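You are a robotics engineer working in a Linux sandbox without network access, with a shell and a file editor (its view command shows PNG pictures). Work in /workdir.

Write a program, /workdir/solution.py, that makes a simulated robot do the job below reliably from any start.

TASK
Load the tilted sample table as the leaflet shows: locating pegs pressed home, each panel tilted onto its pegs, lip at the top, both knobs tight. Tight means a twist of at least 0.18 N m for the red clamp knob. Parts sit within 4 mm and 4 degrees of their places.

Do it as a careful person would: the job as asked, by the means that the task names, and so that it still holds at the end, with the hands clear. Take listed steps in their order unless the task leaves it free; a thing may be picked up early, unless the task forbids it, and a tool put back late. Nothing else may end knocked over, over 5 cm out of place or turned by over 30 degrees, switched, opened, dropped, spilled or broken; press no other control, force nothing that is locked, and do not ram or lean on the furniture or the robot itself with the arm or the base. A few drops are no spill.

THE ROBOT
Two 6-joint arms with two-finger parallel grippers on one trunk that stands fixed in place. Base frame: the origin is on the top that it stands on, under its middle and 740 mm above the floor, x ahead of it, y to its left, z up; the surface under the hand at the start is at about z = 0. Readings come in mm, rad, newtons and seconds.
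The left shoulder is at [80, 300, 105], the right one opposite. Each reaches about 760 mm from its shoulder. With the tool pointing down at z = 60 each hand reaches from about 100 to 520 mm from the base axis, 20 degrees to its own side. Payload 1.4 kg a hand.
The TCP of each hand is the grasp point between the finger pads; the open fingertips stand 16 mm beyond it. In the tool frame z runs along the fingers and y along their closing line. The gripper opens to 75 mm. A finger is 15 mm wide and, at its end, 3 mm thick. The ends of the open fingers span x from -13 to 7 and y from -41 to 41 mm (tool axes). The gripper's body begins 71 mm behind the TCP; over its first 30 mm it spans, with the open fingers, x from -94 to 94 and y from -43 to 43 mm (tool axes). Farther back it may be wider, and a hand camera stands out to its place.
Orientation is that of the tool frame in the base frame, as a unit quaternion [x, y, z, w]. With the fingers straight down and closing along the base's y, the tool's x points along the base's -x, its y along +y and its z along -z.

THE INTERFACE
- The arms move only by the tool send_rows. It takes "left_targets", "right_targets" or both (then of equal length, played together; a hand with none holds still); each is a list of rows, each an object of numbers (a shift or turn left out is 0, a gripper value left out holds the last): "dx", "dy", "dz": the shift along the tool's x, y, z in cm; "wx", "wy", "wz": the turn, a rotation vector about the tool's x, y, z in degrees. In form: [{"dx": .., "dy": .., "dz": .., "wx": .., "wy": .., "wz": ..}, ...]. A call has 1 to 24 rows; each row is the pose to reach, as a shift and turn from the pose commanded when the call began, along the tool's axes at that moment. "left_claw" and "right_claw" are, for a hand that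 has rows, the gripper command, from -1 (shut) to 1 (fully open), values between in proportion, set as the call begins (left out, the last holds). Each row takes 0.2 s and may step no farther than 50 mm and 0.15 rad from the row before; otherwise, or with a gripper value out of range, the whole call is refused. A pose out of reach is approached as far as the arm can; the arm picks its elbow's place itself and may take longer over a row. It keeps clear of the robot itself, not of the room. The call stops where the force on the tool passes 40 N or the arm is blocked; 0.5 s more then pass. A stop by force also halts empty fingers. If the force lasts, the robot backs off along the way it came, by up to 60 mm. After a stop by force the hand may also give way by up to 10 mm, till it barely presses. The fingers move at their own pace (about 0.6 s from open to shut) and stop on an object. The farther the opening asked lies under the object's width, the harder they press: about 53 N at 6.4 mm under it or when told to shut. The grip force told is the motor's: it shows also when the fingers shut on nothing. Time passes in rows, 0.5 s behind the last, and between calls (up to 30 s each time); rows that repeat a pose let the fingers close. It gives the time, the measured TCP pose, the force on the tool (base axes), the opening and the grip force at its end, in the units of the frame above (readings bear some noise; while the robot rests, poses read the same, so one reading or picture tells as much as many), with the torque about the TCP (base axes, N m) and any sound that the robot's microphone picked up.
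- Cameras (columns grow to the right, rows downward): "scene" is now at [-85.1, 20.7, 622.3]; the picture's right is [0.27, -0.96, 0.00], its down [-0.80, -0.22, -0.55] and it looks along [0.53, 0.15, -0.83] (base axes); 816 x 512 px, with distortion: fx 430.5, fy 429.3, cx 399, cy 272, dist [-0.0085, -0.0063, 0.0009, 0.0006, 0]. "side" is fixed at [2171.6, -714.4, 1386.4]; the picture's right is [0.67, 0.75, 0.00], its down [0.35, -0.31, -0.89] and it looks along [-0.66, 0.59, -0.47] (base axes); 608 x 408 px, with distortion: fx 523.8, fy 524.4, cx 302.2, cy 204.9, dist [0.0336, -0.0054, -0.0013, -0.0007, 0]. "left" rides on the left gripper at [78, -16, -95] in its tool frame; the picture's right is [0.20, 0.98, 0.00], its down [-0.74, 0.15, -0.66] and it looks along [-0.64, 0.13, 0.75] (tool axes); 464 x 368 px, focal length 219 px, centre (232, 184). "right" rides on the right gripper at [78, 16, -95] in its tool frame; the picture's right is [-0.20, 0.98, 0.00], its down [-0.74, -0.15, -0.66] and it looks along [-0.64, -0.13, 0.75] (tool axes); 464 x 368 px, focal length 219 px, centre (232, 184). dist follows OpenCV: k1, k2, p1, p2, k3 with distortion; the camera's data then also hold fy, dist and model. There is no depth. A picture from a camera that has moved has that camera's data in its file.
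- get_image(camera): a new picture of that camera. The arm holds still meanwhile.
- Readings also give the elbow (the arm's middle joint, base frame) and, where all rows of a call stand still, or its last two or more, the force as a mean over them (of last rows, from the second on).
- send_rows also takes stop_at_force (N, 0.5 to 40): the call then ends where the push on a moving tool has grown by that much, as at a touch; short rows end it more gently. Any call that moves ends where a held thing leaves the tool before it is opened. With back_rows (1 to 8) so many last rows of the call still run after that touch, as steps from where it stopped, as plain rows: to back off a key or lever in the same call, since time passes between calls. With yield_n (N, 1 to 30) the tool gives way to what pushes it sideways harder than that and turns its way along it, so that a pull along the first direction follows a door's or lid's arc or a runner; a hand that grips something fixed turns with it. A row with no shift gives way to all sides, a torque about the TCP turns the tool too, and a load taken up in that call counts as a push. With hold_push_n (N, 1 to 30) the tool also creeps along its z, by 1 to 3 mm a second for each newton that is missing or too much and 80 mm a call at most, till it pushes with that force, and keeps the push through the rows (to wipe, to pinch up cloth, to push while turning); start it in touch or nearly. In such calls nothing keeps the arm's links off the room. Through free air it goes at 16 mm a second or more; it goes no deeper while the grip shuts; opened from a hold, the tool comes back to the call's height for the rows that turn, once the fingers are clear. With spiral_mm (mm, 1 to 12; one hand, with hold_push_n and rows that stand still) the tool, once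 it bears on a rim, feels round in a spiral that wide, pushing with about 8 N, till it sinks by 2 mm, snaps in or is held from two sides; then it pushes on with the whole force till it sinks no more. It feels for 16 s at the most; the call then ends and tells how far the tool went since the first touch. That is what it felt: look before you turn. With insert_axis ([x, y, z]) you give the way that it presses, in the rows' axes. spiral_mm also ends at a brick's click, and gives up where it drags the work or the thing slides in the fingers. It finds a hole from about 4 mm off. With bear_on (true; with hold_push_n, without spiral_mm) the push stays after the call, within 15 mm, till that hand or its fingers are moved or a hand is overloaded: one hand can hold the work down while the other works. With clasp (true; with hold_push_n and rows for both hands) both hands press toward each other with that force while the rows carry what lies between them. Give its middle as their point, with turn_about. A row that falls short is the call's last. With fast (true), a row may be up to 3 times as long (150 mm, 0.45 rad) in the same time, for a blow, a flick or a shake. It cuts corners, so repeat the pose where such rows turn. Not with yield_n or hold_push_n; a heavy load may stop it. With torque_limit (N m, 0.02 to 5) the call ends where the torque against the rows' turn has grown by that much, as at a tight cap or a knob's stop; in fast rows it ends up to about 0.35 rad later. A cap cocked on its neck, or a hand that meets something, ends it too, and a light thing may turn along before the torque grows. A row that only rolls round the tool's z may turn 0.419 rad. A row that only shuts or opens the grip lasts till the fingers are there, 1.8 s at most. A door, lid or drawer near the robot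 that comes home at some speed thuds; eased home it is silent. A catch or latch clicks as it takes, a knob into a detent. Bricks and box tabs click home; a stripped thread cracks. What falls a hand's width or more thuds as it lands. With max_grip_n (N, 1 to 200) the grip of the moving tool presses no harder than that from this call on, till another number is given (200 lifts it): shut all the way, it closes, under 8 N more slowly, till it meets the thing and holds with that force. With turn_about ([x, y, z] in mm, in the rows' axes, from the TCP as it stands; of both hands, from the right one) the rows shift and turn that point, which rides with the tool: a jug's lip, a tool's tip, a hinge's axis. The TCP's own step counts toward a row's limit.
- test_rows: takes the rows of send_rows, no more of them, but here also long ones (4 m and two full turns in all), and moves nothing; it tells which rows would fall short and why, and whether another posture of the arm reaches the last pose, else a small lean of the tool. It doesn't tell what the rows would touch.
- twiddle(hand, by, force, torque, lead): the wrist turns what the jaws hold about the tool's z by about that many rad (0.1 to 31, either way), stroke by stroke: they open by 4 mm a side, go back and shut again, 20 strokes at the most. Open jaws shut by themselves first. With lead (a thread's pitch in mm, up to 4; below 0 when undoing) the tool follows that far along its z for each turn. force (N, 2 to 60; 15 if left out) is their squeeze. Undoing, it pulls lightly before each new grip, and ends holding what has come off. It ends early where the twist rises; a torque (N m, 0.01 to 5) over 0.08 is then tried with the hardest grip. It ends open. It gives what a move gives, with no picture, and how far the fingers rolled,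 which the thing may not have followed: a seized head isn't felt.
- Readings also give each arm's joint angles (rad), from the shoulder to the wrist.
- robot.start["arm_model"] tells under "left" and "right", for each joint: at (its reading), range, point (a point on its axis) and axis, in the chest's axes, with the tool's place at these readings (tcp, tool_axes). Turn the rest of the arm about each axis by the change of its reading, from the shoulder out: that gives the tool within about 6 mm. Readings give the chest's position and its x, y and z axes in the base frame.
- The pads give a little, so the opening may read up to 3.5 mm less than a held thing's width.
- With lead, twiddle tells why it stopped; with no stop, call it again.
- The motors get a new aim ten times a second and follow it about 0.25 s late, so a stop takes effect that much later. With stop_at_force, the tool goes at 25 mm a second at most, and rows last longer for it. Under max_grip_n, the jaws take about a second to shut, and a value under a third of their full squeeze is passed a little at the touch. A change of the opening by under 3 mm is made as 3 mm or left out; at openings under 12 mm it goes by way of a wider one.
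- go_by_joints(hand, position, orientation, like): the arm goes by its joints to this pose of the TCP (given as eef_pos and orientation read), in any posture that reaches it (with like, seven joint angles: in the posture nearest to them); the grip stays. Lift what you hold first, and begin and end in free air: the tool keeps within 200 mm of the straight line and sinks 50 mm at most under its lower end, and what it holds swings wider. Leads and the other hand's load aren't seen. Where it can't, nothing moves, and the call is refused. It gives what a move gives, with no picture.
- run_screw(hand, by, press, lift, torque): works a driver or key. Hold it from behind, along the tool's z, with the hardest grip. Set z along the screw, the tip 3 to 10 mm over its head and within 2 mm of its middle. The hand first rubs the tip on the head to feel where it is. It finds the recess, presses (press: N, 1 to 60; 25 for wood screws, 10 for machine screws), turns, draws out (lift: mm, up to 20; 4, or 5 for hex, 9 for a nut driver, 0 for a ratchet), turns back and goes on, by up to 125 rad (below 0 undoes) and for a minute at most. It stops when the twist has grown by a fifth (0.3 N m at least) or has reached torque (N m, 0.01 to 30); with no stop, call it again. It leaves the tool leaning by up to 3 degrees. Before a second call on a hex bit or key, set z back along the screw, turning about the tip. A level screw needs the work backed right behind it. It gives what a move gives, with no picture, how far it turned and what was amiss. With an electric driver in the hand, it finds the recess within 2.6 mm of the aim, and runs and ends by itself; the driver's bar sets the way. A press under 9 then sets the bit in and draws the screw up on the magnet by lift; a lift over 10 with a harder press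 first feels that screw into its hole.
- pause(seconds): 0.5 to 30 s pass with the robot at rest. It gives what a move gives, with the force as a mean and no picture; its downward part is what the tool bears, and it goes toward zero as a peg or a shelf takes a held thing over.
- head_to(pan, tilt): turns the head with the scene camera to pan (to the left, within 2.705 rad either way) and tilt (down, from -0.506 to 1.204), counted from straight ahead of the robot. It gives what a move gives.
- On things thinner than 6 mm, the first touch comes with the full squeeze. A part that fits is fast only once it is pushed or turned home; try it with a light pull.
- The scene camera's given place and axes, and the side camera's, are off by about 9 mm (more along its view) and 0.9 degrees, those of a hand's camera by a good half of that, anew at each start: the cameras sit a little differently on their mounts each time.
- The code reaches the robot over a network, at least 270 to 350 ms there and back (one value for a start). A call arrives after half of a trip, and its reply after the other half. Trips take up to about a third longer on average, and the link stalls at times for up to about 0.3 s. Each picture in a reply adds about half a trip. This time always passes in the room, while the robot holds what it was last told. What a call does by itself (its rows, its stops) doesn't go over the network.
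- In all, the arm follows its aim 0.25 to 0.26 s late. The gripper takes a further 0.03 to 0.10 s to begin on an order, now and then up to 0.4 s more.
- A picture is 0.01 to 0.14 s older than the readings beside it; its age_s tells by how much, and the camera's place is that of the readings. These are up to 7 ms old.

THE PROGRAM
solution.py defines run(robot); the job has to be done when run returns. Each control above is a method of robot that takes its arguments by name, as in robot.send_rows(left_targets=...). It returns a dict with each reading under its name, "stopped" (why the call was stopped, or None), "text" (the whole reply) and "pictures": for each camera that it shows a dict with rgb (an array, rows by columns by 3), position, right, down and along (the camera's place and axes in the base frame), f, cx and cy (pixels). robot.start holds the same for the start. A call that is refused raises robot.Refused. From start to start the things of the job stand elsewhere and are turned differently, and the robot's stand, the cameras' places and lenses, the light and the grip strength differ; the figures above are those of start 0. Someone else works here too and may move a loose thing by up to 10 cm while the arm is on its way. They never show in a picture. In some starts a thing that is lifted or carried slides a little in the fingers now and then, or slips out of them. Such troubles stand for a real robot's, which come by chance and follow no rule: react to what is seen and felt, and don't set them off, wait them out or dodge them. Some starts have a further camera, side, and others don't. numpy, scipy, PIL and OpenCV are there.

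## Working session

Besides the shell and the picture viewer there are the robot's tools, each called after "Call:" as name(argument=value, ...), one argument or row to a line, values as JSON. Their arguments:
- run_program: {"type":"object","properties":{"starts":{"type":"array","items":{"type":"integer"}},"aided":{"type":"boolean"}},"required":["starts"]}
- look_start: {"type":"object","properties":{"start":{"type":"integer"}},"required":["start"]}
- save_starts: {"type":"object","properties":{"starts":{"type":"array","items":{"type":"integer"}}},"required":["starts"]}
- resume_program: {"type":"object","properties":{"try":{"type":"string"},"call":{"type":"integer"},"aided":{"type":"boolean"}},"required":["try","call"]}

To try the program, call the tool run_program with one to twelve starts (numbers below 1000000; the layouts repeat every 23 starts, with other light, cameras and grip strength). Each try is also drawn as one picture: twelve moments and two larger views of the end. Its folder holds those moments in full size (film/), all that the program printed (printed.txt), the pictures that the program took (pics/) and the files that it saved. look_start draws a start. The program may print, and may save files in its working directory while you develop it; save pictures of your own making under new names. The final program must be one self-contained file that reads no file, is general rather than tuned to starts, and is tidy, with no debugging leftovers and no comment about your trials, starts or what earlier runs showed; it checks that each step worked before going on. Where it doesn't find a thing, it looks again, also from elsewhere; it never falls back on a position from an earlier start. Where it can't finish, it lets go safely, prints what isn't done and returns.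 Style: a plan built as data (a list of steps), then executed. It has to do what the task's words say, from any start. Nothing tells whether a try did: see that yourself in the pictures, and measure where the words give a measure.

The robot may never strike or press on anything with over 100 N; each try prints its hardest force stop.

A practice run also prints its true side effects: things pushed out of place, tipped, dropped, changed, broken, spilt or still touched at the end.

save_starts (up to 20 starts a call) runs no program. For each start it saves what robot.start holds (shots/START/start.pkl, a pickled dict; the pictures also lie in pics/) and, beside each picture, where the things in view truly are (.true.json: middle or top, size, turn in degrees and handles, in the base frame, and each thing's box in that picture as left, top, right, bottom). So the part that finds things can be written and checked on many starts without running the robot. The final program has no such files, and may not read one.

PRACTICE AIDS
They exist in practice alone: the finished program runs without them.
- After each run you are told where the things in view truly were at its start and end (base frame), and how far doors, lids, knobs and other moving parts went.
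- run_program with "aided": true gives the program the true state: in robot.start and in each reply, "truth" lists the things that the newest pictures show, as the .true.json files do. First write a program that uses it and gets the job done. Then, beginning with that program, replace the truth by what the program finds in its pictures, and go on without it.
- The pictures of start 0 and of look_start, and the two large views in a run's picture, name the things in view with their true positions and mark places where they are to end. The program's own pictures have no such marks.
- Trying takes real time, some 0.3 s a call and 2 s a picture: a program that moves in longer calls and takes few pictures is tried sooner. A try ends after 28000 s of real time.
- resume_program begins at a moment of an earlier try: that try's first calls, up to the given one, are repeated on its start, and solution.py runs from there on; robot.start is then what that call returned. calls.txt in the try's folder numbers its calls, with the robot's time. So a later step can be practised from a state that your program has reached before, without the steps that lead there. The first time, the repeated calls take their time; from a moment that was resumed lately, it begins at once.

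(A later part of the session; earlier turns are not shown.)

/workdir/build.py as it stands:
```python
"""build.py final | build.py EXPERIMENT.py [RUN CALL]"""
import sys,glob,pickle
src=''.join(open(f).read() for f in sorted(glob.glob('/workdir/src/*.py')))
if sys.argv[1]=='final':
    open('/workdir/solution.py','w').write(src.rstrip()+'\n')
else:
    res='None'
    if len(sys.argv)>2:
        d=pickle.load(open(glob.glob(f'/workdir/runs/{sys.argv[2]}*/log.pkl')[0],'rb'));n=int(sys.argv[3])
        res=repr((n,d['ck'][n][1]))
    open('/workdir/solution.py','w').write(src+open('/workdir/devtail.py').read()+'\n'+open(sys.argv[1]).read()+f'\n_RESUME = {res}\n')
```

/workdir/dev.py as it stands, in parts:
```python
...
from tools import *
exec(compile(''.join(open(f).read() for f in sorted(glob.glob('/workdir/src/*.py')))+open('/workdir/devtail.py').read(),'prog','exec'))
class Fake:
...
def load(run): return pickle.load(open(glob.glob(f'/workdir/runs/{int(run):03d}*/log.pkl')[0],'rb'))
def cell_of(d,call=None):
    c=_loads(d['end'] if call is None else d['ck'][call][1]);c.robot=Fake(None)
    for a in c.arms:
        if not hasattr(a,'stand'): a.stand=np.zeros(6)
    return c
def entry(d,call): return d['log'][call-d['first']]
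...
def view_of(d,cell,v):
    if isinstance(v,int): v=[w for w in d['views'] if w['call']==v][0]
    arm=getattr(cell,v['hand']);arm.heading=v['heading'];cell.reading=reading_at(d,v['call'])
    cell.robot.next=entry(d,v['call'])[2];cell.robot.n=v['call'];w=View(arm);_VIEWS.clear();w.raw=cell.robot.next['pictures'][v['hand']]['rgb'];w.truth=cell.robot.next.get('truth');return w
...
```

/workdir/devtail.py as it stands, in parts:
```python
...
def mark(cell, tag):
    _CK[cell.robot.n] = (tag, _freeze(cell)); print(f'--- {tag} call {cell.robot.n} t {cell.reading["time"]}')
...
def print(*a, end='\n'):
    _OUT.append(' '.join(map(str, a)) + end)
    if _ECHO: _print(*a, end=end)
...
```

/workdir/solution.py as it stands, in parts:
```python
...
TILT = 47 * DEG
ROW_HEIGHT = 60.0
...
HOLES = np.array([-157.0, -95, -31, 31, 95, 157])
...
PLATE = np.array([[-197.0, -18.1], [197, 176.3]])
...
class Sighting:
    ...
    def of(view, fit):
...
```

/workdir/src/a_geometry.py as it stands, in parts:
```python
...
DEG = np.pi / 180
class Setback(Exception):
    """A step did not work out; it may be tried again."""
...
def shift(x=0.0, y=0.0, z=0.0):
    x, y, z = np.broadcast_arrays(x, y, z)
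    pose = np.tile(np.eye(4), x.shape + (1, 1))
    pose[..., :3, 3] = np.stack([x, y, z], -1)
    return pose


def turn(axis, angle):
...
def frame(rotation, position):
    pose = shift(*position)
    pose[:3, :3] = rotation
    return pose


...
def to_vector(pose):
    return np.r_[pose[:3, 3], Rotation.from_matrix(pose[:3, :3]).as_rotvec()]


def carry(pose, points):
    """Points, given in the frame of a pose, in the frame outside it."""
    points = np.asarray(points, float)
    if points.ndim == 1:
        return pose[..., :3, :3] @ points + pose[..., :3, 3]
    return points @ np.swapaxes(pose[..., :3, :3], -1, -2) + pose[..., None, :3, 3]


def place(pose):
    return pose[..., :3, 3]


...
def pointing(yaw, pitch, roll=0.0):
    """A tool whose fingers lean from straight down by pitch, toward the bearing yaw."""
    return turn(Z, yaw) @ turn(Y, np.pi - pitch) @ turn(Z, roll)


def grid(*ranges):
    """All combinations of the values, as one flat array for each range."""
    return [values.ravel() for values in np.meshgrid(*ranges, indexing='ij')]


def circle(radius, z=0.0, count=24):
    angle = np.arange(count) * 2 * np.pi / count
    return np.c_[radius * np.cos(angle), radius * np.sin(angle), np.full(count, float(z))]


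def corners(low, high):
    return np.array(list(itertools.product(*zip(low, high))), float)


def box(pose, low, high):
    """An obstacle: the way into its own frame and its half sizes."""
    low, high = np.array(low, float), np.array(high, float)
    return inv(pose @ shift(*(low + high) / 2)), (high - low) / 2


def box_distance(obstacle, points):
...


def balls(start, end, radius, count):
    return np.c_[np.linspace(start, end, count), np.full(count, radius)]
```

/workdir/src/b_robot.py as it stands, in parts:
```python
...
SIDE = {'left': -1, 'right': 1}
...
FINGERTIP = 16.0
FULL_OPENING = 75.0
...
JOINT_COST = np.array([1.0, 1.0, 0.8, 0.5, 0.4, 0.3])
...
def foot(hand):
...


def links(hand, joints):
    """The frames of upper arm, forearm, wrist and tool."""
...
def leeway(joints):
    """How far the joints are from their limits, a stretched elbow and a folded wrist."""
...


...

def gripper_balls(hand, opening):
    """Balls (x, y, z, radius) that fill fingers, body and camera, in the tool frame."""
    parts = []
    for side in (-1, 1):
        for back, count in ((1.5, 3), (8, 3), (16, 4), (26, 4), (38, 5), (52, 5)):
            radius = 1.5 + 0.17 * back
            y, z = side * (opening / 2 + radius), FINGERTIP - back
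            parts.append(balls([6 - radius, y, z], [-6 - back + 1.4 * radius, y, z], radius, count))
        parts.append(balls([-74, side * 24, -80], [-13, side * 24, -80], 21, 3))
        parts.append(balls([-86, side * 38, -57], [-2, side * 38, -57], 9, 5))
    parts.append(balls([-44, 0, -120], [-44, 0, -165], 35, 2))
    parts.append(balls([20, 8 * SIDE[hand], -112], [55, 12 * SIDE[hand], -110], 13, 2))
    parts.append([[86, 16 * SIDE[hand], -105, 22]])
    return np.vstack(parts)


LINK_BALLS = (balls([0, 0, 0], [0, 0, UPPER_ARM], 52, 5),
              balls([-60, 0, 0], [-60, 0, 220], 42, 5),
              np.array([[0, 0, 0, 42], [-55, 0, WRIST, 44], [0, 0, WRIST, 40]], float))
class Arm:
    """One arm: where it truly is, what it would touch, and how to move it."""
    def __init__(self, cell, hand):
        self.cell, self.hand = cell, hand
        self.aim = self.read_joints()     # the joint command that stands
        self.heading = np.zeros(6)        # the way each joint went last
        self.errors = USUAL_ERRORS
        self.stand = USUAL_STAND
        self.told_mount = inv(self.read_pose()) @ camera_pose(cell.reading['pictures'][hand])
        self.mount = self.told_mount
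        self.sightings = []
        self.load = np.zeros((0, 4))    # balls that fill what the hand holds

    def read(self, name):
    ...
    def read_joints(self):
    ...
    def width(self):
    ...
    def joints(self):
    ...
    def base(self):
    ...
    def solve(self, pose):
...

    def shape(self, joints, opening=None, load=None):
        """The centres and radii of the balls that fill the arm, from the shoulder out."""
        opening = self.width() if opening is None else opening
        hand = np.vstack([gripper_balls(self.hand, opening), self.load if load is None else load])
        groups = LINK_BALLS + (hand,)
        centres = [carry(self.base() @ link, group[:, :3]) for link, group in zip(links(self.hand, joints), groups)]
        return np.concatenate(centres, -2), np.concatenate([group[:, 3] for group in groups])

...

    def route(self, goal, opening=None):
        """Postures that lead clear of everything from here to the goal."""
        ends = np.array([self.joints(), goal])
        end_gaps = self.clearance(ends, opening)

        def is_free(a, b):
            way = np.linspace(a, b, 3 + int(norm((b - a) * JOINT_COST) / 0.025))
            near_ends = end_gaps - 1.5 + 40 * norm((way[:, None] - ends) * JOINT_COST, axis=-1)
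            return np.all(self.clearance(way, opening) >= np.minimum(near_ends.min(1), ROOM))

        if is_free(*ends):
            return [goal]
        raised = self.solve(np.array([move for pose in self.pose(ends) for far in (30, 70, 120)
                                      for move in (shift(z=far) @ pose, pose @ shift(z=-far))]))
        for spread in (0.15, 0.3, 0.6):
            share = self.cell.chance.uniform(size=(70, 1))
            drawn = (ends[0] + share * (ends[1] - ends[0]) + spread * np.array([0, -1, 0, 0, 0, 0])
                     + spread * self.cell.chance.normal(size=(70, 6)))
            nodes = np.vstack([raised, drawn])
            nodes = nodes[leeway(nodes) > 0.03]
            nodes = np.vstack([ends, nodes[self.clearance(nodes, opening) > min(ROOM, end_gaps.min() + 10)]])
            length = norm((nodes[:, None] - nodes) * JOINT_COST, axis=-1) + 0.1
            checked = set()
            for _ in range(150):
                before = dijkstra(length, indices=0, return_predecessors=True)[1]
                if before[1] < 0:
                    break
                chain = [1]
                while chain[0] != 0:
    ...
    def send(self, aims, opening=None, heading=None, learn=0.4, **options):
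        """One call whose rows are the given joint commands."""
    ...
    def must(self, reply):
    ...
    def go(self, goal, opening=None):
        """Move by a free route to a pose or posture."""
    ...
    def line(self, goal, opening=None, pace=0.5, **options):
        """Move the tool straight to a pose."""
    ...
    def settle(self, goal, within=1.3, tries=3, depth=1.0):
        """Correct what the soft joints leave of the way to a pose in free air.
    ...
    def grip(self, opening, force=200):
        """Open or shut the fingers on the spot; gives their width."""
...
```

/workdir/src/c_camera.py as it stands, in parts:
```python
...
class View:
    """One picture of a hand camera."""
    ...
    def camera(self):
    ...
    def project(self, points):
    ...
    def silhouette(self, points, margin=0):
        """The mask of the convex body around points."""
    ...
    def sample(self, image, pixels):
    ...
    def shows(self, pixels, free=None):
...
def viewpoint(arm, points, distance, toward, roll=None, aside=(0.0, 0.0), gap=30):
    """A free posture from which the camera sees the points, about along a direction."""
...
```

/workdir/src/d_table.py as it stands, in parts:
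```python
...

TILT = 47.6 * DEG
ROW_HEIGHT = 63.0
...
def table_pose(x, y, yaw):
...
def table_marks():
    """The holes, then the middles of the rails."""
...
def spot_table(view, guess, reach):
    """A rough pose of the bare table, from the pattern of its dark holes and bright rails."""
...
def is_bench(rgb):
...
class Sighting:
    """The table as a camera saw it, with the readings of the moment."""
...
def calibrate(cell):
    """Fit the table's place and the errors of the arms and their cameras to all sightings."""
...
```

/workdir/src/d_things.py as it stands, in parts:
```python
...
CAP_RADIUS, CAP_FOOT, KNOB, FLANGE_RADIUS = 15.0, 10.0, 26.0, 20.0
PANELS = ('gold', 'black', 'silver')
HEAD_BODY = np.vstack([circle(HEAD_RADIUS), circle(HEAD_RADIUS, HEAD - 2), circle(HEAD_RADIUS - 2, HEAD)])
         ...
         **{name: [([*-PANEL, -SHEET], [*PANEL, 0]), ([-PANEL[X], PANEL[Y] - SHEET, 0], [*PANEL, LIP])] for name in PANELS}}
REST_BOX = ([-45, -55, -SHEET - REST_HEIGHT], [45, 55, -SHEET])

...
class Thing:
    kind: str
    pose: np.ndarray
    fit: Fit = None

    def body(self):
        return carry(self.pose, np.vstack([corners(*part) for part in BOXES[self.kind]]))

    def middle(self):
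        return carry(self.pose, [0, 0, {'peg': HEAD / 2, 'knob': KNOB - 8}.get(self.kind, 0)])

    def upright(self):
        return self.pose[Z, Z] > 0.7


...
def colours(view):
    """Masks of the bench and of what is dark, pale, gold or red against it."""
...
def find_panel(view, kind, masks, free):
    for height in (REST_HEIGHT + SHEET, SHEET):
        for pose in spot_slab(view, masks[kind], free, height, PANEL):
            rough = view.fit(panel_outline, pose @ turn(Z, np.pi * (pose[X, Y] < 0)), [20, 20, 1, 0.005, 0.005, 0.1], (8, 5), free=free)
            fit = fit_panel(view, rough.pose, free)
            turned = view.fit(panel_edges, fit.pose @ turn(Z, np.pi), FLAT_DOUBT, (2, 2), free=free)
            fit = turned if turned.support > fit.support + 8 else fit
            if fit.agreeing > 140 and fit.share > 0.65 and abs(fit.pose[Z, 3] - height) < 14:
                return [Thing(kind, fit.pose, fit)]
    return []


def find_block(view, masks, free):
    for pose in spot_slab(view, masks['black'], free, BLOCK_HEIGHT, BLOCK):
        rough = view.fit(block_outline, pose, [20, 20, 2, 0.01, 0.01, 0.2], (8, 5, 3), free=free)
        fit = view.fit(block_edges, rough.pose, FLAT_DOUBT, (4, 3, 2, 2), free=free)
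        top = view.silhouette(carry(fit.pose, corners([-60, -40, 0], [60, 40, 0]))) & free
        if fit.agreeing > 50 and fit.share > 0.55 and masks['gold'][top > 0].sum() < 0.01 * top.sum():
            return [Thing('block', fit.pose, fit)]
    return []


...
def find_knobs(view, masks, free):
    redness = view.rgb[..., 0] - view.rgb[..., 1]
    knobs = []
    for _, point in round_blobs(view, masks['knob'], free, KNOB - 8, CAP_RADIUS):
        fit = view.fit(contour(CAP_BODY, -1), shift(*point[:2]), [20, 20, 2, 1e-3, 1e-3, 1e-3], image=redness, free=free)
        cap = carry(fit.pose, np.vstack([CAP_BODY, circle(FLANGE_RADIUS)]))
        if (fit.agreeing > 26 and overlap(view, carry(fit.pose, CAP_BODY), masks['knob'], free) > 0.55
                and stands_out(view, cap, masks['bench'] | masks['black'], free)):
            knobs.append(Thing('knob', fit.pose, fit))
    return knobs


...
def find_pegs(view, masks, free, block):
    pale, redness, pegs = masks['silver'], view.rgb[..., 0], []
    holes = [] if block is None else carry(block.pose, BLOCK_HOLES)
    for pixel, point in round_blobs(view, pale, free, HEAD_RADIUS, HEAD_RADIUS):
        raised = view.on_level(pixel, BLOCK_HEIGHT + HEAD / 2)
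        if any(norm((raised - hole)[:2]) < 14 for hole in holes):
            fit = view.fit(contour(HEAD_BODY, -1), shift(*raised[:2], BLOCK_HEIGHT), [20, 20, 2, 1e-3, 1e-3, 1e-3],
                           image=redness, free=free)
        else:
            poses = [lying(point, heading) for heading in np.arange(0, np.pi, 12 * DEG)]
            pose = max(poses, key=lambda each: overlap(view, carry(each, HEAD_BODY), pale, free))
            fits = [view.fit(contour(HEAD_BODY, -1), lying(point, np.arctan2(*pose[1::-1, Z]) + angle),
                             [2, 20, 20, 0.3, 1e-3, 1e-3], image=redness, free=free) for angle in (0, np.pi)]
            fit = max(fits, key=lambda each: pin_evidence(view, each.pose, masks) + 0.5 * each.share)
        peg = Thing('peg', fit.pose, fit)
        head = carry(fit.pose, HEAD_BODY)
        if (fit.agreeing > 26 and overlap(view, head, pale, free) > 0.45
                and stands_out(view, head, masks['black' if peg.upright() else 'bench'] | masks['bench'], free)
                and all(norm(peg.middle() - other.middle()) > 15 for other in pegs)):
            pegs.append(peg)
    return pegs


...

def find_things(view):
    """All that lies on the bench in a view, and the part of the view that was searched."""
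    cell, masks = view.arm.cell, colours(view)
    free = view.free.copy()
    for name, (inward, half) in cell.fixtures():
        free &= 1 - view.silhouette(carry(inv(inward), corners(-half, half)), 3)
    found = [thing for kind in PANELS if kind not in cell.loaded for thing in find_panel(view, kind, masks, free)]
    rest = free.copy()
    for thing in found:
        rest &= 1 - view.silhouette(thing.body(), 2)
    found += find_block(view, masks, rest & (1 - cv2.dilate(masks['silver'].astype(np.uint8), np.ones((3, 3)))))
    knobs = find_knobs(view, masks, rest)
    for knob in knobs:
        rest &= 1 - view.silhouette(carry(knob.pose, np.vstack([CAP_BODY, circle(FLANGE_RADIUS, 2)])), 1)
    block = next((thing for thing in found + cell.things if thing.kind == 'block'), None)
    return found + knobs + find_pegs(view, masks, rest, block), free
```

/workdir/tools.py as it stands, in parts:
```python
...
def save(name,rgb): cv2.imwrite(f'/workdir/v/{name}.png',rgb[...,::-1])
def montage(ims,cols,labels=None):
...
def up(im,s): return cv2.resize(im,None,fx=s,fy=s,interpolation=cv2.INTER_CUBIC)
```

View /workdir/v/a.png

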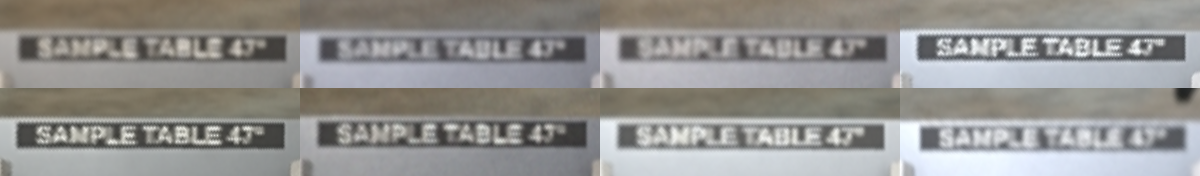

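```bash
cd /workdir && cat > ed.py <<'E'
def sub(f,a,b,n=1):
    s=open(f).read();assert s.count(a)>=1,(f,a);open(f,'w').write(s.replace(a,b) if n==0 else s.replace(a,b,n))
def cut(f,start,end,new):
    s=open(f).read();i=s.index(start);j=len(s) if end is None else s.index(end,i+1);open(f,'w').write(s[:i]+new+s[j:])
A,B,C,DT,D,E,F,G,H=['/workdir/src/'+n+'.py' for n in 'a_geometry b_robot c_camera d_table d_things e_cell f_hands g_jobs h_plan'.split()]
E
python3 - <<'E'
from ed import *
sub(DT,'TILT = 47.6','TILT = 47.3')
cut(B,'def gripper_balls','LINK_BALLS','''def finger_balls(opening):
    """Balls (x, y, z, radius) that fill the fingers, in the tool frame."""
    parts = []
    for side, (back, count) in itertools.product((-1, 1), ((1.5, 3), (8, 3), (16, 4), (26, 4), (38, 5), (52, 5))):
        radius = 1.5 + 0.17 * back
        y, z = side * (opening / 2 + radius), FINGERTIP - back
        parts.append(balls([6 - radius, y, z], [-6 - back + 1.4 * radius, y, z], radius, count))
    return np.vstack(parts)


def body_balls(hand):
    """Balls that fill the gripper's body and its camera."""
    parts = [balls([-74, side * 24, -80], [-13, side * 24, -80], 21, 3) for side in (-1, 1)]
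    parts += [balls([-86, side * 38, -57], [-2, side * 38, -57], 9, 5) for side in (-1, 1)]
    parts.append(balls([-44, 0, -120], [-44, 0, -165], 35, 2))
    parts.append(balls([20, 8 * SIDE[hand], -112], [55, 12 * SIDE[hand], -110], 13, 2))
    return np.vstack(parts + [[86, 16 * SIDE[hand], -105, 22]])


''')
sub(B,"        self.load = np.zeros((0, 4))    # balls that fill what the hand holds\n","        self.held = None                  # a thing, with its pose in the tool frame\n")
cut(B,'    def shape(','    def route(','''    def shape(self, joints, opening=None, held=None, snug=0.0):
        """The centres and radii of the balls that fill the arm, from the shoulder out.

        Fingers and load, whose places are known best, count as thinner by snug.
        """
        held = held or self.held
        tip = [finger_balls(self.width() if opening is None else opening)] + ([held.balls()] if held else [])
        groups = LINK_BALLS + (np.vstack([body_balls(self.hand), np.vstack(tip) - [0, 0, 0, snug]]),)
        centres = [carry(self.base() @ link, group[:, :3]) for link, group in zip(links(self.hand, joints), groups)]
        return np.concatenate(centres, -2), np.concatenate([group[:, 3] for group in groups])

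    def clearance(self, joints, ignore=(), **outfit):
        """For each posture, the gap to the nearest obstacle, up to 60 mm."""
        centres, radii = self.shape(np.atleast_2d(joints), **outfit)
        upper, outer = len(LINK_BALLS[0]), sum(map(len, LINK_BALLS[:2]))
        gap = np.minimum((centres[..., Z] - radii).min(-1), 60)
        middle, sweep = centres.mean(0), norm(np.ptp(centres, axis=0), axis=-1)
        for name, obstacle in self.cell.obstacles():
            if name not in ignore and name != self.hand:
                near = box_distance(obstacle, middle) < 60 + radii + sweep
                if near.any():
                    gap = np.minimum(gap, (box_distance(obstacle, centres[:, near]) - radii[near]).min(-1))
        own = np.concatenate([centres[:, :upper], np.tile(foot(self.hand) + [0, 0, 45], (len(centres), 1, 1))], 1)
        apart = norm(centres[:, outer:, None] - own[:, None], axis=-1) - radii[outer:, None] - 55
        gap = np.minimum(gap, apart.min((1, 2)))
        other = self.cell.other(self)
        if other not in ignore:
            gap = np.minimum(gap, ball_gap((centres, radii), other.shape(other.joints())))
        return gap

''')
sub(B,"end_gaps = self.clearance(ends, opening)","end_gaps = self.clearance(ends, opening=opening)")
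sub(B,"self.clearance(way, opening)","self.clearance(way, opening=opening)")
sub(B,"self.clearance(nodes, opening)","self.clearance(nodes, opening=opening)")
sub(A,'''    return np.c_[np.linspace(start, end, count), np.full(count, radius)]
''','''    return np.c_[np.linspace(start, end, count), np.full(count, radius)]


def ball_gap(several, single):
    """For each of several sets of balls, the gap to one other set, up to 60 mm."""
    (centres, radii), (theirs, sizes) = several, single
    near = np.all((theirs > centres.min((0, 1)) - 165) & (theirs < centres.max((0, 1)) + 165), -1)
    squares = (centres ** 2).sum(-1)[..., None] + (theirs[near] ** 2).sum(-1) - 2 * centres @ theirs[near].T
    return (np.sqrt(np.abs(squares)) - radii[:, None] - sizes[near]).min((1, 2), initial=60)
''')
sub(D,'''    def middle(self):''','''    def balls(self):
        own = BALLS.get(self.kind, BALLS['panel'])
        return np.c_[carry(self.pose, own[:, :3]), own[:, 3]]

    def middle(self):''')
sub(D,"REST_BOX =","""BALLS = {'peg': np.vstack([balls([0, 0, 7], [0, 0, 17], 11, 2), balls([0, 0, -3], [0, 0, -11], 4, 2)]),
         'knob': np.vstack([[0, 0, 16, 16], np.c_[circle(17, 3, 10), np.full(10, 4)]]),
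         'panel': np.vstack([balls([-52, y, z], [52, y, z], 3, 9)
                             for y, z in [(y, -1) for y in np.linspace(-72, 72, 11)] + [(74, 17)]])}
REST_BOX =""")
E
cat > src/e_cell.py <<'E'
# ---------------------------------------------------------------- the work cell

class Cell:
    """The robot and all that it knows of its bench."""

    def __init__(self, robot):
        self.robot, self.reading = robot, robot.start
        self.chance = np.random.default_rng(0)
        self.left, self.right = self.arms = [Arm(self, hand) for hand in ('left', 'right')]
        self.table_place = None    # x, y and yaw
        self.leaflet_front = None
        self.things = []           # what lies loose on the bench
        self.rests = {}            # the pose of each panel where it lay on its rest
        self.loaded = {}           # what is on the table, with its pose there

    def call(self, control, **arguments):
        self.reading = getattr(self.robot, control)(**arguments)
        return self.reading

    def other(self, arm):
        return self.right if arm is self.left else self.left

    def table(self):
        return table_pose(*self.table_place)

    def fixtures(self):
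        yield 'mast', box(np.eye(4), [-170, -75, 0], [10, 75, 800])
        for arm in self.arms:
            yield arm.hand, box(shift(*foot(arm.hand)), [-50, -50, 0], [50, 50, 110])
        if self.table_place is not None:
            yield 'table', box(self.table(), [*PLATE[0], -12], [*PLATE[1], 6])
            level = self.table() @ turn(X, -TILT)
            for side in (-1, 1):
                yield 'table', box(level, [side * 165 - 28, -35, -ROW_HEIGHT], [side * 165 + 28, 150, 10 - ROW_HEIGHT])
                yield 'table', box(self.table(), [side * 165 - 12, 0, -60], [side * 165 + 12, 150, 0])
        for name, thing in self.loaded.items():
            for part in BOXES[thing.kind]:
                yield name, box(self.table() @ thing.pose, *part)

    def obstacles(self):
        yield from self.fixtures()
        if self.leaflet_front is not None:
            yield 'leaflet', box(shift(self.leaflet_front) @ turn(Y, LEAFLET_LEAN), [0, 190, 0], [100, 820, 300])
        for pose in self.rests.values():
            yield 'rest', box(pose, *REST_BOX)
        for thing in self.things:
            for part in BOXES[thing.kind]:
                yield thing, box(thing.pose, *part)

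    def loose(self, kind):
        return [thing for thing in self.things if thing.kind == kind]


def park(arm):
    """Bring an arm up and aside, out of the other's way."""
    posture = np.array([-0.7, -0.55, 1.75, 1.15, np.pi / 2, 0])
    if np.abs(arm.joints() - posture).max() > 0.1:
        arm.go(posture)


def sight_table(cell, view, reach=None):
    """Find the table in a view and, where it shows well, learn from it."""
    guess = cell.table() if reach is None else spot_table(view, cell.table(), np.array(reach))
    fit = view.fit(table_edges, guess, [30] * 3 + [0.1] * 3, (8, 6, 4, 3, 2, 2))
    if fit.agreeing < 70 or fit.share < 0.7:
        return False
    view.arm.sightings.append(Sighting.of(view, fit))
    cell.misfits = calibrate(cell)
    return True


TABLE_VIEWS = [  # distance, bearing and dip of the line of sight, roll of the wrist, place in the picture
    (330, 0, 50, None, (0, 0)), (240, -25, 55, -80, (0.1, 0)), (200, 10, 35, -30, (-0.2, 0)),
    (270, -35, 30, 0, (0.3, -0.1)), (210, 0, 65, 30, (0, 0)), (250, 10, 45, 85, (0, -0.1)),
    (190, -30, 40, 60, (0, 0.1)), (300, -10, 55, 10, (-0.2, 0))]


def line_of_sight(bearing, dip):
    return np.array([np.cos(bearing) * np.cos(dip), np.sin(bearing) * np.cos(dip), -np.sin(dip)])


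def study_table(cell, hand):
    """Look at the table from many sides, to learn its place and the arm's errors."""
    arm = getattr(cell, hand)
    park(cell.other(arm))
    if cell.table_place is None:
        cell.table_place = np.array([350.0, 100, 0])
        arm.go(viewpoint(arm, carry(cell.table(), table_marks() * [1.5, 1, 1]), 420, line_of_sight(0, 50 * DEG)))
        sight_table(cell, View(arm), (170, 70))
    for k, (distance, bearing, dip, roll, aside) in enumerate(TABLE_VIEWS):
        marks = table_marks()
        marks = marks[SIDE[hand] * marks[:, X] > 130 - 1.1 * distance]
        toward = line_of_sight(-SIDE[hand] * bearing * DEG, dip * DEG)
        arm.go(viewpoint(arm, carry(cell.table(), marks), distance, toward, roll and roll * DEG, aside))
        sight_table(cell, View(arm), [(50, 50), (40, 40), (20, 20), None][min(len(arm.sightings), 3)])


def look(arm):
    """Take a picture, bring what is known of the loose things up to date and give those seen."""
    cell, view = arm.cell, View(arm)
    found, free = find_things(view)
    eye, seen = place(view.camera()), []
    for new in found:
        new.seen_from = norm(new.middle() - eye)
        same = [old for old in cell.loose(new.kind) if old not in seen and
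                (new.kind not in ('peg', 'knob') or norm(old.middle() - new.middle()) < 18)]
        old = min(same, key=lambda old: norm(old.middle() - new.middle()), default=None)
        if old is None:
            cell.things.append(new)
        elif new.seen_from < max(old.seen_from, 260) or norm(old.middle() - new.middle()) > 12:
            old.pose, old.seen_from = new.pose, new.seen_from
        seen.append(old or new)
        if new.kind in PANELS and new.pose[Z, 3] > REST_HEIGHT / 2:
            cell.rests[new.kind] = seen[-1].pose
    pale, bench = colours(view)['silver'], is_bench(view.rgb)
    for old in cell.things[:]:
        pixel = view.project(old.middle())
        if old not in seen and norm(old.middle() - eye) < 400 and view.shows(pixel, free):
            column, row = pixel.astype(int)
            patch = (~pale if old.kind == 'peg' else bench)[row - 3:row + 4, column - 3:column + 4]
            if patch.mean() > 0.7:
                cell.things.remove(old)
    cell.leaflet_front = find_leaflet(view, free) or cell.leaflet_front
    return seen


def look_at(arm, point, distance=290, swing=0.0):
    """Look down at a point on the bench."""
    park(arm.cell.other(arm))
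    bearing = np.arctan2(*(point - foot(arm.hand))[1::-1]) + swing
    arm.go(viewpoint(arm, point, distance, line_of_sight(bearing, 66 * DEG)), FULL_OPENING)
    return look(arm)


SURVEY = {'left': [(450, 430), (220, 400), (200, 200)],
          'right': [(130, -90), (280, -20), (280, -220), (230, -400), (430, -400), (450, -190), (580, -150), (600, -370)]}


def survey(cell, hand):
    """Look over an arm's side of the bench."""
    for x, y in SURVEY[hand]:
        look_at(getattr(cell, hand), np.array([x, y, 15.0]))


E
python3 - <<'E'
from ed import *
sub(D,"    fit: Fit = None\n","    seen_from: float = np.inf\n")
sub(D,"return [Thing(kind, fit.pose, fit)]","return [Thing(kind, fit.pose)]")
sub(D,"Thing('block', fit.pose, fit)","Thing('block', fit.pose)")
sub(D,"Thing('knob', fit.pose, fit)","Thing('knob', fit.pose)")
sub(D,"Thing('peg', fit.pose, fit)","Thing('peg', fit.pose)")
sub(D,"PANELS = (","LEAFLET_LEAN = 25 * DEG\nPANELS = (")
sub(D,"def find_things(view):",'''def find_leaflet(view, free):
    """How far ahead the foot of the leaflet's board lies, where the view shows it."""
    xs, ys = np.arange(480, 760, 4.0), np.arange(240, 600, 6.0)
    pixels = view.project(np.dstack([*np.meshgrid(xs, ys), np.zeros((len(ys), len(xs)))]))
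    masks, shown = colours(view), view.shows(pixels, free)
    pale, bench = (((view.sample(masks[name].astype(np.float32), pixels) > 0.5) & shown) for name in ('silver', 'bench'))
    edge = pale[:, 3:-1] & pale[:, 4:] & bench[:, :-4]
    feet = xs[2 + edge.argmax(1)[edge.any(1)]]
    if len(feet) >= 15 and norm(place(view.camera())[:2] - [np.median(feet), 420]) < 350:
        return float(np.percentile(feet, 10))


def find_things(view):''')
E
cat > t1.py <<'E'
from dev import *
for r in (2,5,8,12,14,16,19,22):
    d=pickle.load(open(f'runs/014_start{r}/log.pkl','rb'));c=cell_of(d);c.things=[];c.loaded={};c.rests={};c.leaflet_front=None
    for a in c.arms: a.held=None
    out=[]
    for k in range(17,27):
        v=view_of(d,c,d['views'][k]);free=v.free.copy()
        for name, (inward, half) in c.fixtures(): free &= 1 - v.silhouette(carry(inv(inward), corners(-half, half)), 3)
        out.append(find_leaflet(v,free))
        L=[t for t in v.truth if 'leaf' in t['name']]
        if L: l=L[0]
    print(r,out,l['centre'][0]-96,l['yaw'])
E
python3 t1.py
```

```text
2 [None, None, None, None, None, None, None, None, None, None] 621.0 -95.0
5 [None, 596.0, None, None, None, None, None, None, None, None] 626.0 -89.0
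8 [None, 604.0, None, None, None, None, None, None, None, None] 616.0 -95.0
12 [None, 628.0, None, None, None, None, None, None, None, None] 627.0 -89.0
14 [None, 536.0, None, None, None, None, None, None, None, None] 557.0 -91.0
16 [None, 616.0, None, None, None, None, None, None, None, None] 606.0 -89.0
19 [None, 592.0, None, None, None, None, None, None, None, None] 610.0 -87.0
22 [None, 576.0, None, None, None, None, None, None, None, None] 582.0 -92.0
```

```bash
cd /workdir && python3 - <<'E'
from ed import *
sub(D,"len(feet) >= 15","len(feet) >= 8")
sub(E,"'left': [(450, 430), (220, 400), (200, 200)]","'left': [(200, 200), (220, 400), (430, 450), (520, 400)]")
E
cat > src/f_hands.py <<'E'
# ---------------------------------------------------------------- taking and holding

SNUG = 8.0    # how much nearer than the rest of the arm the fingers may come to a thing


def rate(arm, ways, cost, ignore=(), gap=7.0, **outfit):
    """The cost of each way, a row of tool poses: infinite where it is out of reach or not free."""
    joints = arm.solve(ways)
    room = leeway(joints).min(-1)
    cost = np.where(room > 0.035, cost + 0.08 / np.maximum(room, 0.035), np.inf)
    cost = cost + 0.1 * np.nan_to_num(norm((joints[:, 0] - arm.joints()) * JOINT_COST, axis=-1))
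    order, rated = np.argsort(cost)[:min(np.isfinite(cost).sum(), 600)], np.full(len(cost), np.inf)
    for start in range(0, len(order), 30):
        batch = order[start:start + 30]
        if cost[batch[0]] > rated.min():
            break
        gaps = arm.clearance(joints[batch].reshape(-1, 6), ignore, snug=SNUG, **outfit).reshape(len(batch), -1).min(-1)
        rated[batch] = np.where(gaps >= gap, cost[batch] + 0.015 * np.maximum(18 - gaps, 0) ** 2, np.inf)
    return rated


def choose(arm, ways, cost, purpose, *more, **options):
    """The best of the ways."""
    rated = rate(arm, ways, cost, *more, **options)
    if np.isinf(rated.min()):
        raise Setback(f'the {arm.hand} arm has no way to {purpose}')
    return ways[rated.argmin()]


def entries(tools):
    """The ways that lead along the fingers into the tool poses."""
    return tools[:, None] @ shift(z=[-55, -20, 0])


def approach(arm, thing, grasps, opening):
    """Bring the open fingers around a loose thing, after a look from close by."""
    def best_way():
        tools, cost = grasps(thing)
        return choose(arm, entries(tools), cost, f'take the {thing.kind}', [thing], opening=opening)

    for _ in range(3):
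        way = best_way()
        arm.go(way[0], FULL_OPENING)
        if thing not in look(arm):
            raise Setback(f'the {thing.kind} is not where it was seen')
        way = best_way()
        off = to_vector(inv(arm.pose()) @ way[0])
        if norm(off[:3]) < 12 and norm(off[3:]) < 0.3:
            break
    else:
        raise Setback(f'the {thing.kind} does not keep still')
    arm.must(arm.line(way[1], opening))
    arm.settle(way[1], depth=0.3)
    arm.must(arm.line(way[2], pace=0.3))
    if arm.settle(way[2], depth=0.6) > 6:
        arm.line(way[0])
        raise Setback(f'the fingers did not get around the {thing.kind}')


def seize(arm, thing, width, force=200):
    """Shut the fingers on a thing of a width."""
    opening = arm.width()
    if abs(arm.grip(0, force) - width + 1.2) > 3:
        arm.grip(opening)
        arm.line(arm.pose() @ shift(z=-45))
        raise Setback(f'the fingers missed the {thing.kind}')
    arm.cell.things.remove(thing)
    thing.pose = inv(arm.pose()) @ thing.pose
    thing.pose[Y, 3] -= thing.middle()[Y]
    arm.held, arm.held_width = thing, arm.width()


E
cat > exp/e1.py <<'E'
def R(arm, r): print(r['text'][:900].replace('\n', ' | '))
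def axial(thing):
    yaw, lean = grid(np.arange(0, 360, 10) * DEG, np.arange(-20, 21, 10) * DEG)
    return thing.pose @ shift(z=16) @ pointing(yaw, lean) @ shift(z=-9), 8 * np.abs(lean)
def experiment(cell):
    if not _RESUME:
        for hand in ('left', 'right'):
            study_table(cell, hand); survey(cell, hand)
        print(cell.table_place, cell.leaflet_front, [(t.kind, t.middle().round()) for t in cell.things])
        mark(cell, 'surveyed')
    arm = cell.right
    peg = [t for t in cell.loose('peg') if t.upright()][0]
    approach(arm, peg, axial, 38); View(arm)
    seize(arm, peg, 20); print('width', arm.width()); View(arm)
    arm.line(shift(z=35) @ arm.pose()); View(arm)
    rolls = np.arange(0, 360, 10) * DEG
    tools = cell.table() @ shift(HOLES[5]) @ turn(Z, rolls) @ inv(peg.pose)
    way = choose(arm, tools[:, None] @ shift(z=[-45, -18, 0]), 0 * rolls, 'insert', ['table'])
    arm.go(way[0]); View(arm)
    arm.line(way[1]); print('settle', arm.settle(way[1])); View(arm)
    mark(cell, 'over hole')
    P = lambda: print('peg in table', to_vector(inv(cell.table()) @ arm.pose() @ peg.pose)[:3], 'aim-read', (arm.aim - arm.read_joints()) * 1000)
    P()
    R(arm, arm.send([arm.aim] * 3, hold_push_n=20, spiral_mm=5, learn=0)); P(); View(arm)
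    R(arm, cell.call('pause', seconds=1)); P()
    R(arm, cell.call('send_rows', right_targets=[{}] * 3)); P()
    R(arm, cell.call('send_rows', right_targets=[{}] * 3, right_claw=0.2)); P()
    arm.aim = arm.read_joints()
    g = arm.pose() @ shift(z=-45); arm.line(g); print(to_vector(inv(g) @ arm.pose())); View(arm)
E
python3 build.py exp/e1.py
```

```text
(no output)
```

Call:
run_program(
  starts=[0],
  aided=true,
)

```text
start 0: the program ran to its end; ended at 179 s after 88 calls; force stops 0; side effects: none; picture: runs/015_start0/film.png
truly, at the start (base frame, mm): silver sample panel middle [152.0, 460.0, 41.0], turned -122.0 degrees; gold sample panel middle [440.0, 510.0, 41.0], turned -112.0 degrees; black sample panel middle [523.0, -87.0, 41.0], turned -61.0 degrees; white locating peg middle [220.0, 33.0, 10.0], turned -3.0 degrees; white locating peg middle [277.0, 3.0, 10.0], turned -16.0 degrees; white locating peg middle [238.0, -120.0, 25.0], turned -90.0 degrees; white locating peg middle [292.0, -120.0, 25.0], turned -90.0 degrees; white locating peg middle [277.0, -253.0, 10.0], turned 42.0 degrees; white locating peg middle [292.0, -172.0, 25.0], turned -90.0 degrees; red clamp knob middle [417.0, -219.0, 13.0], turned -47.0 degrees; red clamp knob middle [435.0, -332.0, 13.0], turned -76.0 degrees; peg block middle [265.0, -120.0, 10.0], turned -90.0 degrees; panel rest middle [152.0, 460.0, 15.0], turned -122.0 degrees; panel rest middle [523.0, -87.0, 15.0], turned -61.0 degrees; panel rest middle [440.0, 510.0, 15.0], turned -112.0 degrees; batch tag carton middle [700.0, -435.0, 45.0], turned -101.0 degrees
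truly, at the end (base frame, mm): silver sample panel middle [152.0, 460.0, 41.0], turned -122.0 degrees; gold sample panel middle [440.0, 510.0, 41.0], turned -112.0 degrees; black sample panel middle [523.0, -87.0, 41.0], turned -61.0 degrees; white locating peg middle [220.0, 33.0, 10.0], turned -3.0 degrees; white locating peg middle [277.0, 3.0, 10.0], turned -16.0 degrees; white locating peg middle [238.0, -120.0, 25.0], turned -90.0 degrees; white locating peg middle [292.0, -120.0, 25.0], turned -90.0 degrees; white locating peg middle [277.0, -253.0, 10.0], turned 42.0 degrees; white locating peg middle [329.0, 43.0, 67.0], turned -58.0 degrees; red clamp knob middle [417.0, -219.0, 13.0], turned -47.0 degrees; red clamp knob middle [435.0, -332.0, 13.0], turned -76.0 degrees; peg block middle [265.0, -120.0, 10.0], turned -90.0 degrees; panel rest middle [152.0, 460.0, 15.0], turned -122.0 degrees; panel rest middle [523.0, -87.0, 15.0], turned -61.0 degrees; panel rest middle [440.0, 510.0, 15.0], turned -112.0 degrees
ts allow a turn about the tool's z of: [0.698, -3.491] | chest position: [0.1, -0.1, 105.0] | chest axes: [[1.0, 0.0, 0.0], [0.0, 1.0, 0.0], [0.0, 0.0, 1.0]] | head pan, tilt: [0.269, 0.984]
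peg in table [157.35  -1.18  -1.33] aim-read [ 0.  0.  0.  0.  0. -2.]
[ 4.39 -3.23  5.62  0.01  0.01 -0.01]

calls 88 pictures 37 cpu 24.0
```

```bash
cd /workdir && cat > show.py <<'E'
"""show.py RUN first last [scale]: the pictures of a run"""
from dev import *
d=load(sys.argv[1]);vs=d['views'][int(sys.argv[2]):(int(sys.argv[3]) or None)];s=float(sys.argv[4]) if len(sys.argv)>4 else 1
ims=[up(entry(d,v['call'])[2]['pictures'][v['hand']]['rgb'],s) for v in vs]
save('a',montage(ims,min(len(ims),int(1900/464/s)),[f"{v['call']}{v['hand'][0]}" for v in vs]))
E
python3 show.py 15 -8 0; sed 's/| left_eef.*right_eef_pos/right_eef_pos/; s/| right_joint.*//' runs/015*/out.txt | cut -c1-700
```

```text
[335.26 202.07   0.  ] 580.0 [('block', array([ 268., -118.,   19.])), ('peg', array([230.,  36.,   9.])), ('gold', array([442., 513.,  30.])), ('black', array([527., -85.,  30.])), ('knob', array([ 420., -217.,   17.])), ('peg', array([ 285., -246.,   10.])), ('peg', array([ 295., -169.,   31.])), ('peg', array([ 240., -117.,   31.])), ('peg', array([ 295., -118.,   30.])), ('peg', array([288.,   4.,   9.])), ('knob', array([ 438., -330.,   17.]))]
--- surveyed call 63 t 138.3
width 18.6
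settle 1.9561320619401892
--- over hole call 81 t 165.2
peg in table [156.99  -0.89  16.4 ] aim-read [ -4.76   0.79   5.08  -1.44 -11.64  -5.07]
time: 171.1 right_eef_pos: [319.5, 45.1, 82.7] | right_orientation: [0.152, 0.906, 0.073, 0.387] | right_ft_force: [0.4, 0.1, -0.4] | right_mean force: [-7.36, -0.72, 7.87] | right_moment: [-0.14, 0.04, 0.02] | right_gripper_width: 18.3 | right_finger_force: 53.0 
peg in table [157.43  -1.21  -1.33] aim-read [0. 0. 0. 0. 0. 0.]
time: 173.5 right_eef_pos: [319.4, 45.2, 82.7] | right_orientation: [0.152, 0.906, 0.073, 0.387] | right_ft_force: [-0.8, -0.7, 0.9] | right_mean force: [-0.85, -0.48, 1.04] | right_moment: [-0.02, -0.03, -0.03] | right_gripper_width: 18.3 | right_finger_force: 53.2 
peg in table [157.43  -1.21  -1.33] aim-read [0. 0. 0. 0. 0. 0.]
time: 174.9 right_eef_pos: [319.4, 45.2, 82.7] | right_orientation: [0.152, 0.906, 0.073, 0.387] | right_ft_force: [-0.8, -0.5, 1.9] | right_mean force: [-0.97, -0.68, 0.96] | right_moment: [-0.01, 0.03, 0.0] | right_gripper_width: 18.3 | right_finger_force: 53.0 
peg in table [157.43  -1.21  -1.33] aim-read [0. 0. 0. 0. 0. 0.]
time: 176.6 right_eef_pos: [319.4, 45.3, 82.7] | right_orientation: [0.153, 0.906, 0.074, 0.387] | right_ft_force: [0.0, -1.1, 0.7] | right_mean force: [-0.49, -1.16, 0.48] | right_moment: [-0.04, -0.02, 0.04] | right_gripper_width: 45.5 | right_finger_force: 0.1 
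peg in table [157.35  -1.18  -1.33] aim-read [ 0.  0.  0.  0.  0. -2.]
[ 4.39 -3.23  5.62  0.01  0.01 -0.01]
```

View /workdir/v/a.png

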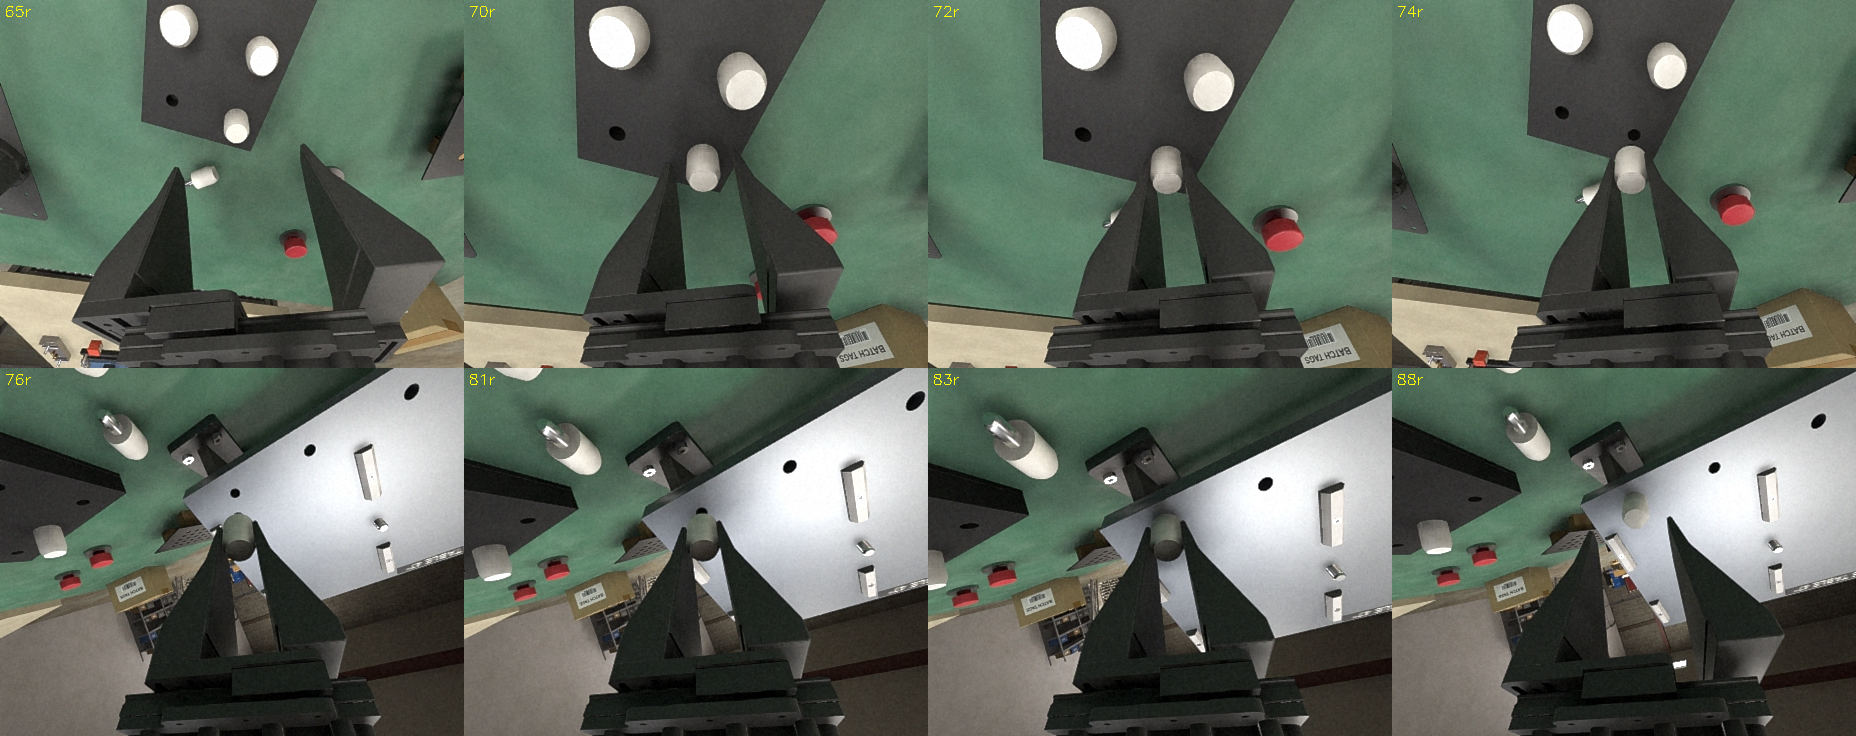

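```bash
cd /workdir && python3 - <<'E'
from dev import *
d=load(15)
r=entry(d,82)[2];print([l for l in r['text'].split('\n') if not l.startswith(('left','chest','head'))]);print(list(r.keys()))
for c in (65,72,74,76,81,83,88):
    print(c,[ (t['centre'],t['yaw'],t['tilt'],t['foot_top_z']) for t in entry(d,c)[2]['truth'] if 'locating' in t['name'] and (t['centre'][2]>26 or t['centre'][1]==-172)])
print([t['name'] for t in entry(d,88)[2]['truth']])
for c in range(64,89):
    n,kw,r=entry(d,c)
    if 'time' in r: print(c,n,r['time'],len(kw.get('right_targets',[])),r['right_eef_pos'],r['right_ft_force'])
E
cat runs/015*/calls.txt | tail -12 | cut -c1-250; ls runs/015*
```

```text
['time: 171.1', 'right_eef_pos: [319.5, 45.1, 82.7]', 'right_orientation: [0.152, 0.906, 0.073, 0.387]', 'right_ft_force: [0.4, 0.1, -0.4]', 'right_mean force: [-7.36, -0.72, 7.87]', 'right_moment: [-0.14, 0.04, 0.02]', 'right_gripper_width: 18.3', 'right_finger_force: 53.0', 'right_joint angles: [1.098, 0.276, 0.0, 1.798, 0.606, 2.262, 1.262]', 'right_elbow: [101.9, -217.8, 359.2]', "right joints allow a turn about the tool's z of: [0.698, -3.491]", 'the right tool went since the first touch: [4.2, -0.3, -3.6]', 'heard: snap', 'stopped in row 3 (right hand): it sank and bears again, or is held from two sides; the commanded pose is now the measured one']
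['stopped', 'text', 'time', 'left_eef_pos', 'left_orientation', 'left_ft_force', 'left_mean force', 'left_moment', 'left_gripper_width', 'left_finger_force', 'left_joint angles', 'left_elbow', 'right_eef_pos', 'right_orientation', 'right_ft_force', 'right_mean force', 'right_moment', 'right_gripper_width', 'right_finger_force', 'right_joint angles', 'right_elbow', "right joints allow a turn about the tool's z of", 'the right tool went since the first touch', 'chest position', 'chest axes', 'head pan, tilt', 'heard', 'stopped in row 3 (right hand)', 'truth', 'pictures']
65 [([292.0, -172.0, 25.0], -90.0, 0, [6.0, 44.0])]
72 []
74 [([289.0, -173.0, 57.0], -90.0, 1, [37.0, 76.0])]
76 [([295.0, 44.0, 100.0], -62.0, 48, [77.0, 123.0])]
81 [([316.0, 43.0, 79.0], -62.0, 48, [56.0, 102.0])]
83 [([329.0, 43.0, 67.0], -58.0, 47, [43.0, 90.0])]
88 [([329.0, 43.0, 67.0], -58.0, 47, [43.0, 90.0])]
['silver sample panel', 'gold sample panel', 'black sample panel', 'white locating peg', 'white locating peg', 'white locating peg', 'white locating peg', 'white locating peg', 'white locating peg', 'red clamp knob', 'red clamp knob', 'peg block', 'panel rest', 'panel rest', 'panel rest']
64 send_rows 143.8 13 [295.3, -170.9, 100.0] [5.2, 1.3, 2.0]
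66 send_rows 147.0 4 [296.7, -171.3, 66.1] [0.2, 0.8, 1.1]
67 send_rows 148.6 4 [296.7, -172.7, 44.9] [0.5, 2.1, 1.7]
68 send_rows 149.9 2 [296.4, -172.4, 43.2] [0.1, 0.7, 0.6]
69 send_rows 151.1 2 [295.1, -172.2, 42.4] [2.2, 1.3, 0.5]
71 send_rows 153.3 3 [293.7, -172.4, 41.4] [3.8, 1.8, 1.1]
73 send_rows 155.5 4 [291.8, -173.7, 72.8] [-1.2, 1.1, -3.2]
75 send_rows 159.5 13 [284.5, 46.8, 116.5] [-0.1, -5.7, -1.5]
77 send_rows 161.6 4 [306.9, 46.0, 98.5] [-2.2, -2.8, 0.7]
78 send_rows 162.8 2 [306.9, 45.9, 98.2] [-0.9, -0.2, 1.4]
79 send_rows 164.1 2 [306.9, 45.9, 98.0] [-1.3, 0.4, 2.1]
80 send_rows 165.2 2 [306.7, 45.5, 95.2] [-1.3, -1.5, 0.6]
82 send_rows 171.1 3 [319.5, 45.1, 82.7] [0.4, 0.1, -0.4]
84 pause 173.5 0 [319.4, 45.2, 82.7] [-0.8, -0.7, 0.9]
85 send_rows 174.9 3 [319.4, 45.2, 82.7] [-0.8, -0.5, 1.9]
86 send_rows 176.6 3 [319.4, 45.3, 82.7] [0.0, -1.1, 0.7]
87 send_rows 178.4 5 [286.4, 44.1, 107.3] [1.6, 0.1, -3.3]
77 161.6 s send_rows
78 162.8 s send_rows
79 164.1 s send_rows
80 165.2 s send_rows
81 165.5 s get_image
82 171.1 s send_rows
83 171.5 s get_image
84 173.5 s pause
85 174.9 s send_rows
86 176.6 s send_rows
87 178.4 s send_rows
88 178.7 s get_image
calls.txt
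film
film.png
log.pkl
out.txt
pics
printed.txt
solution.py
```

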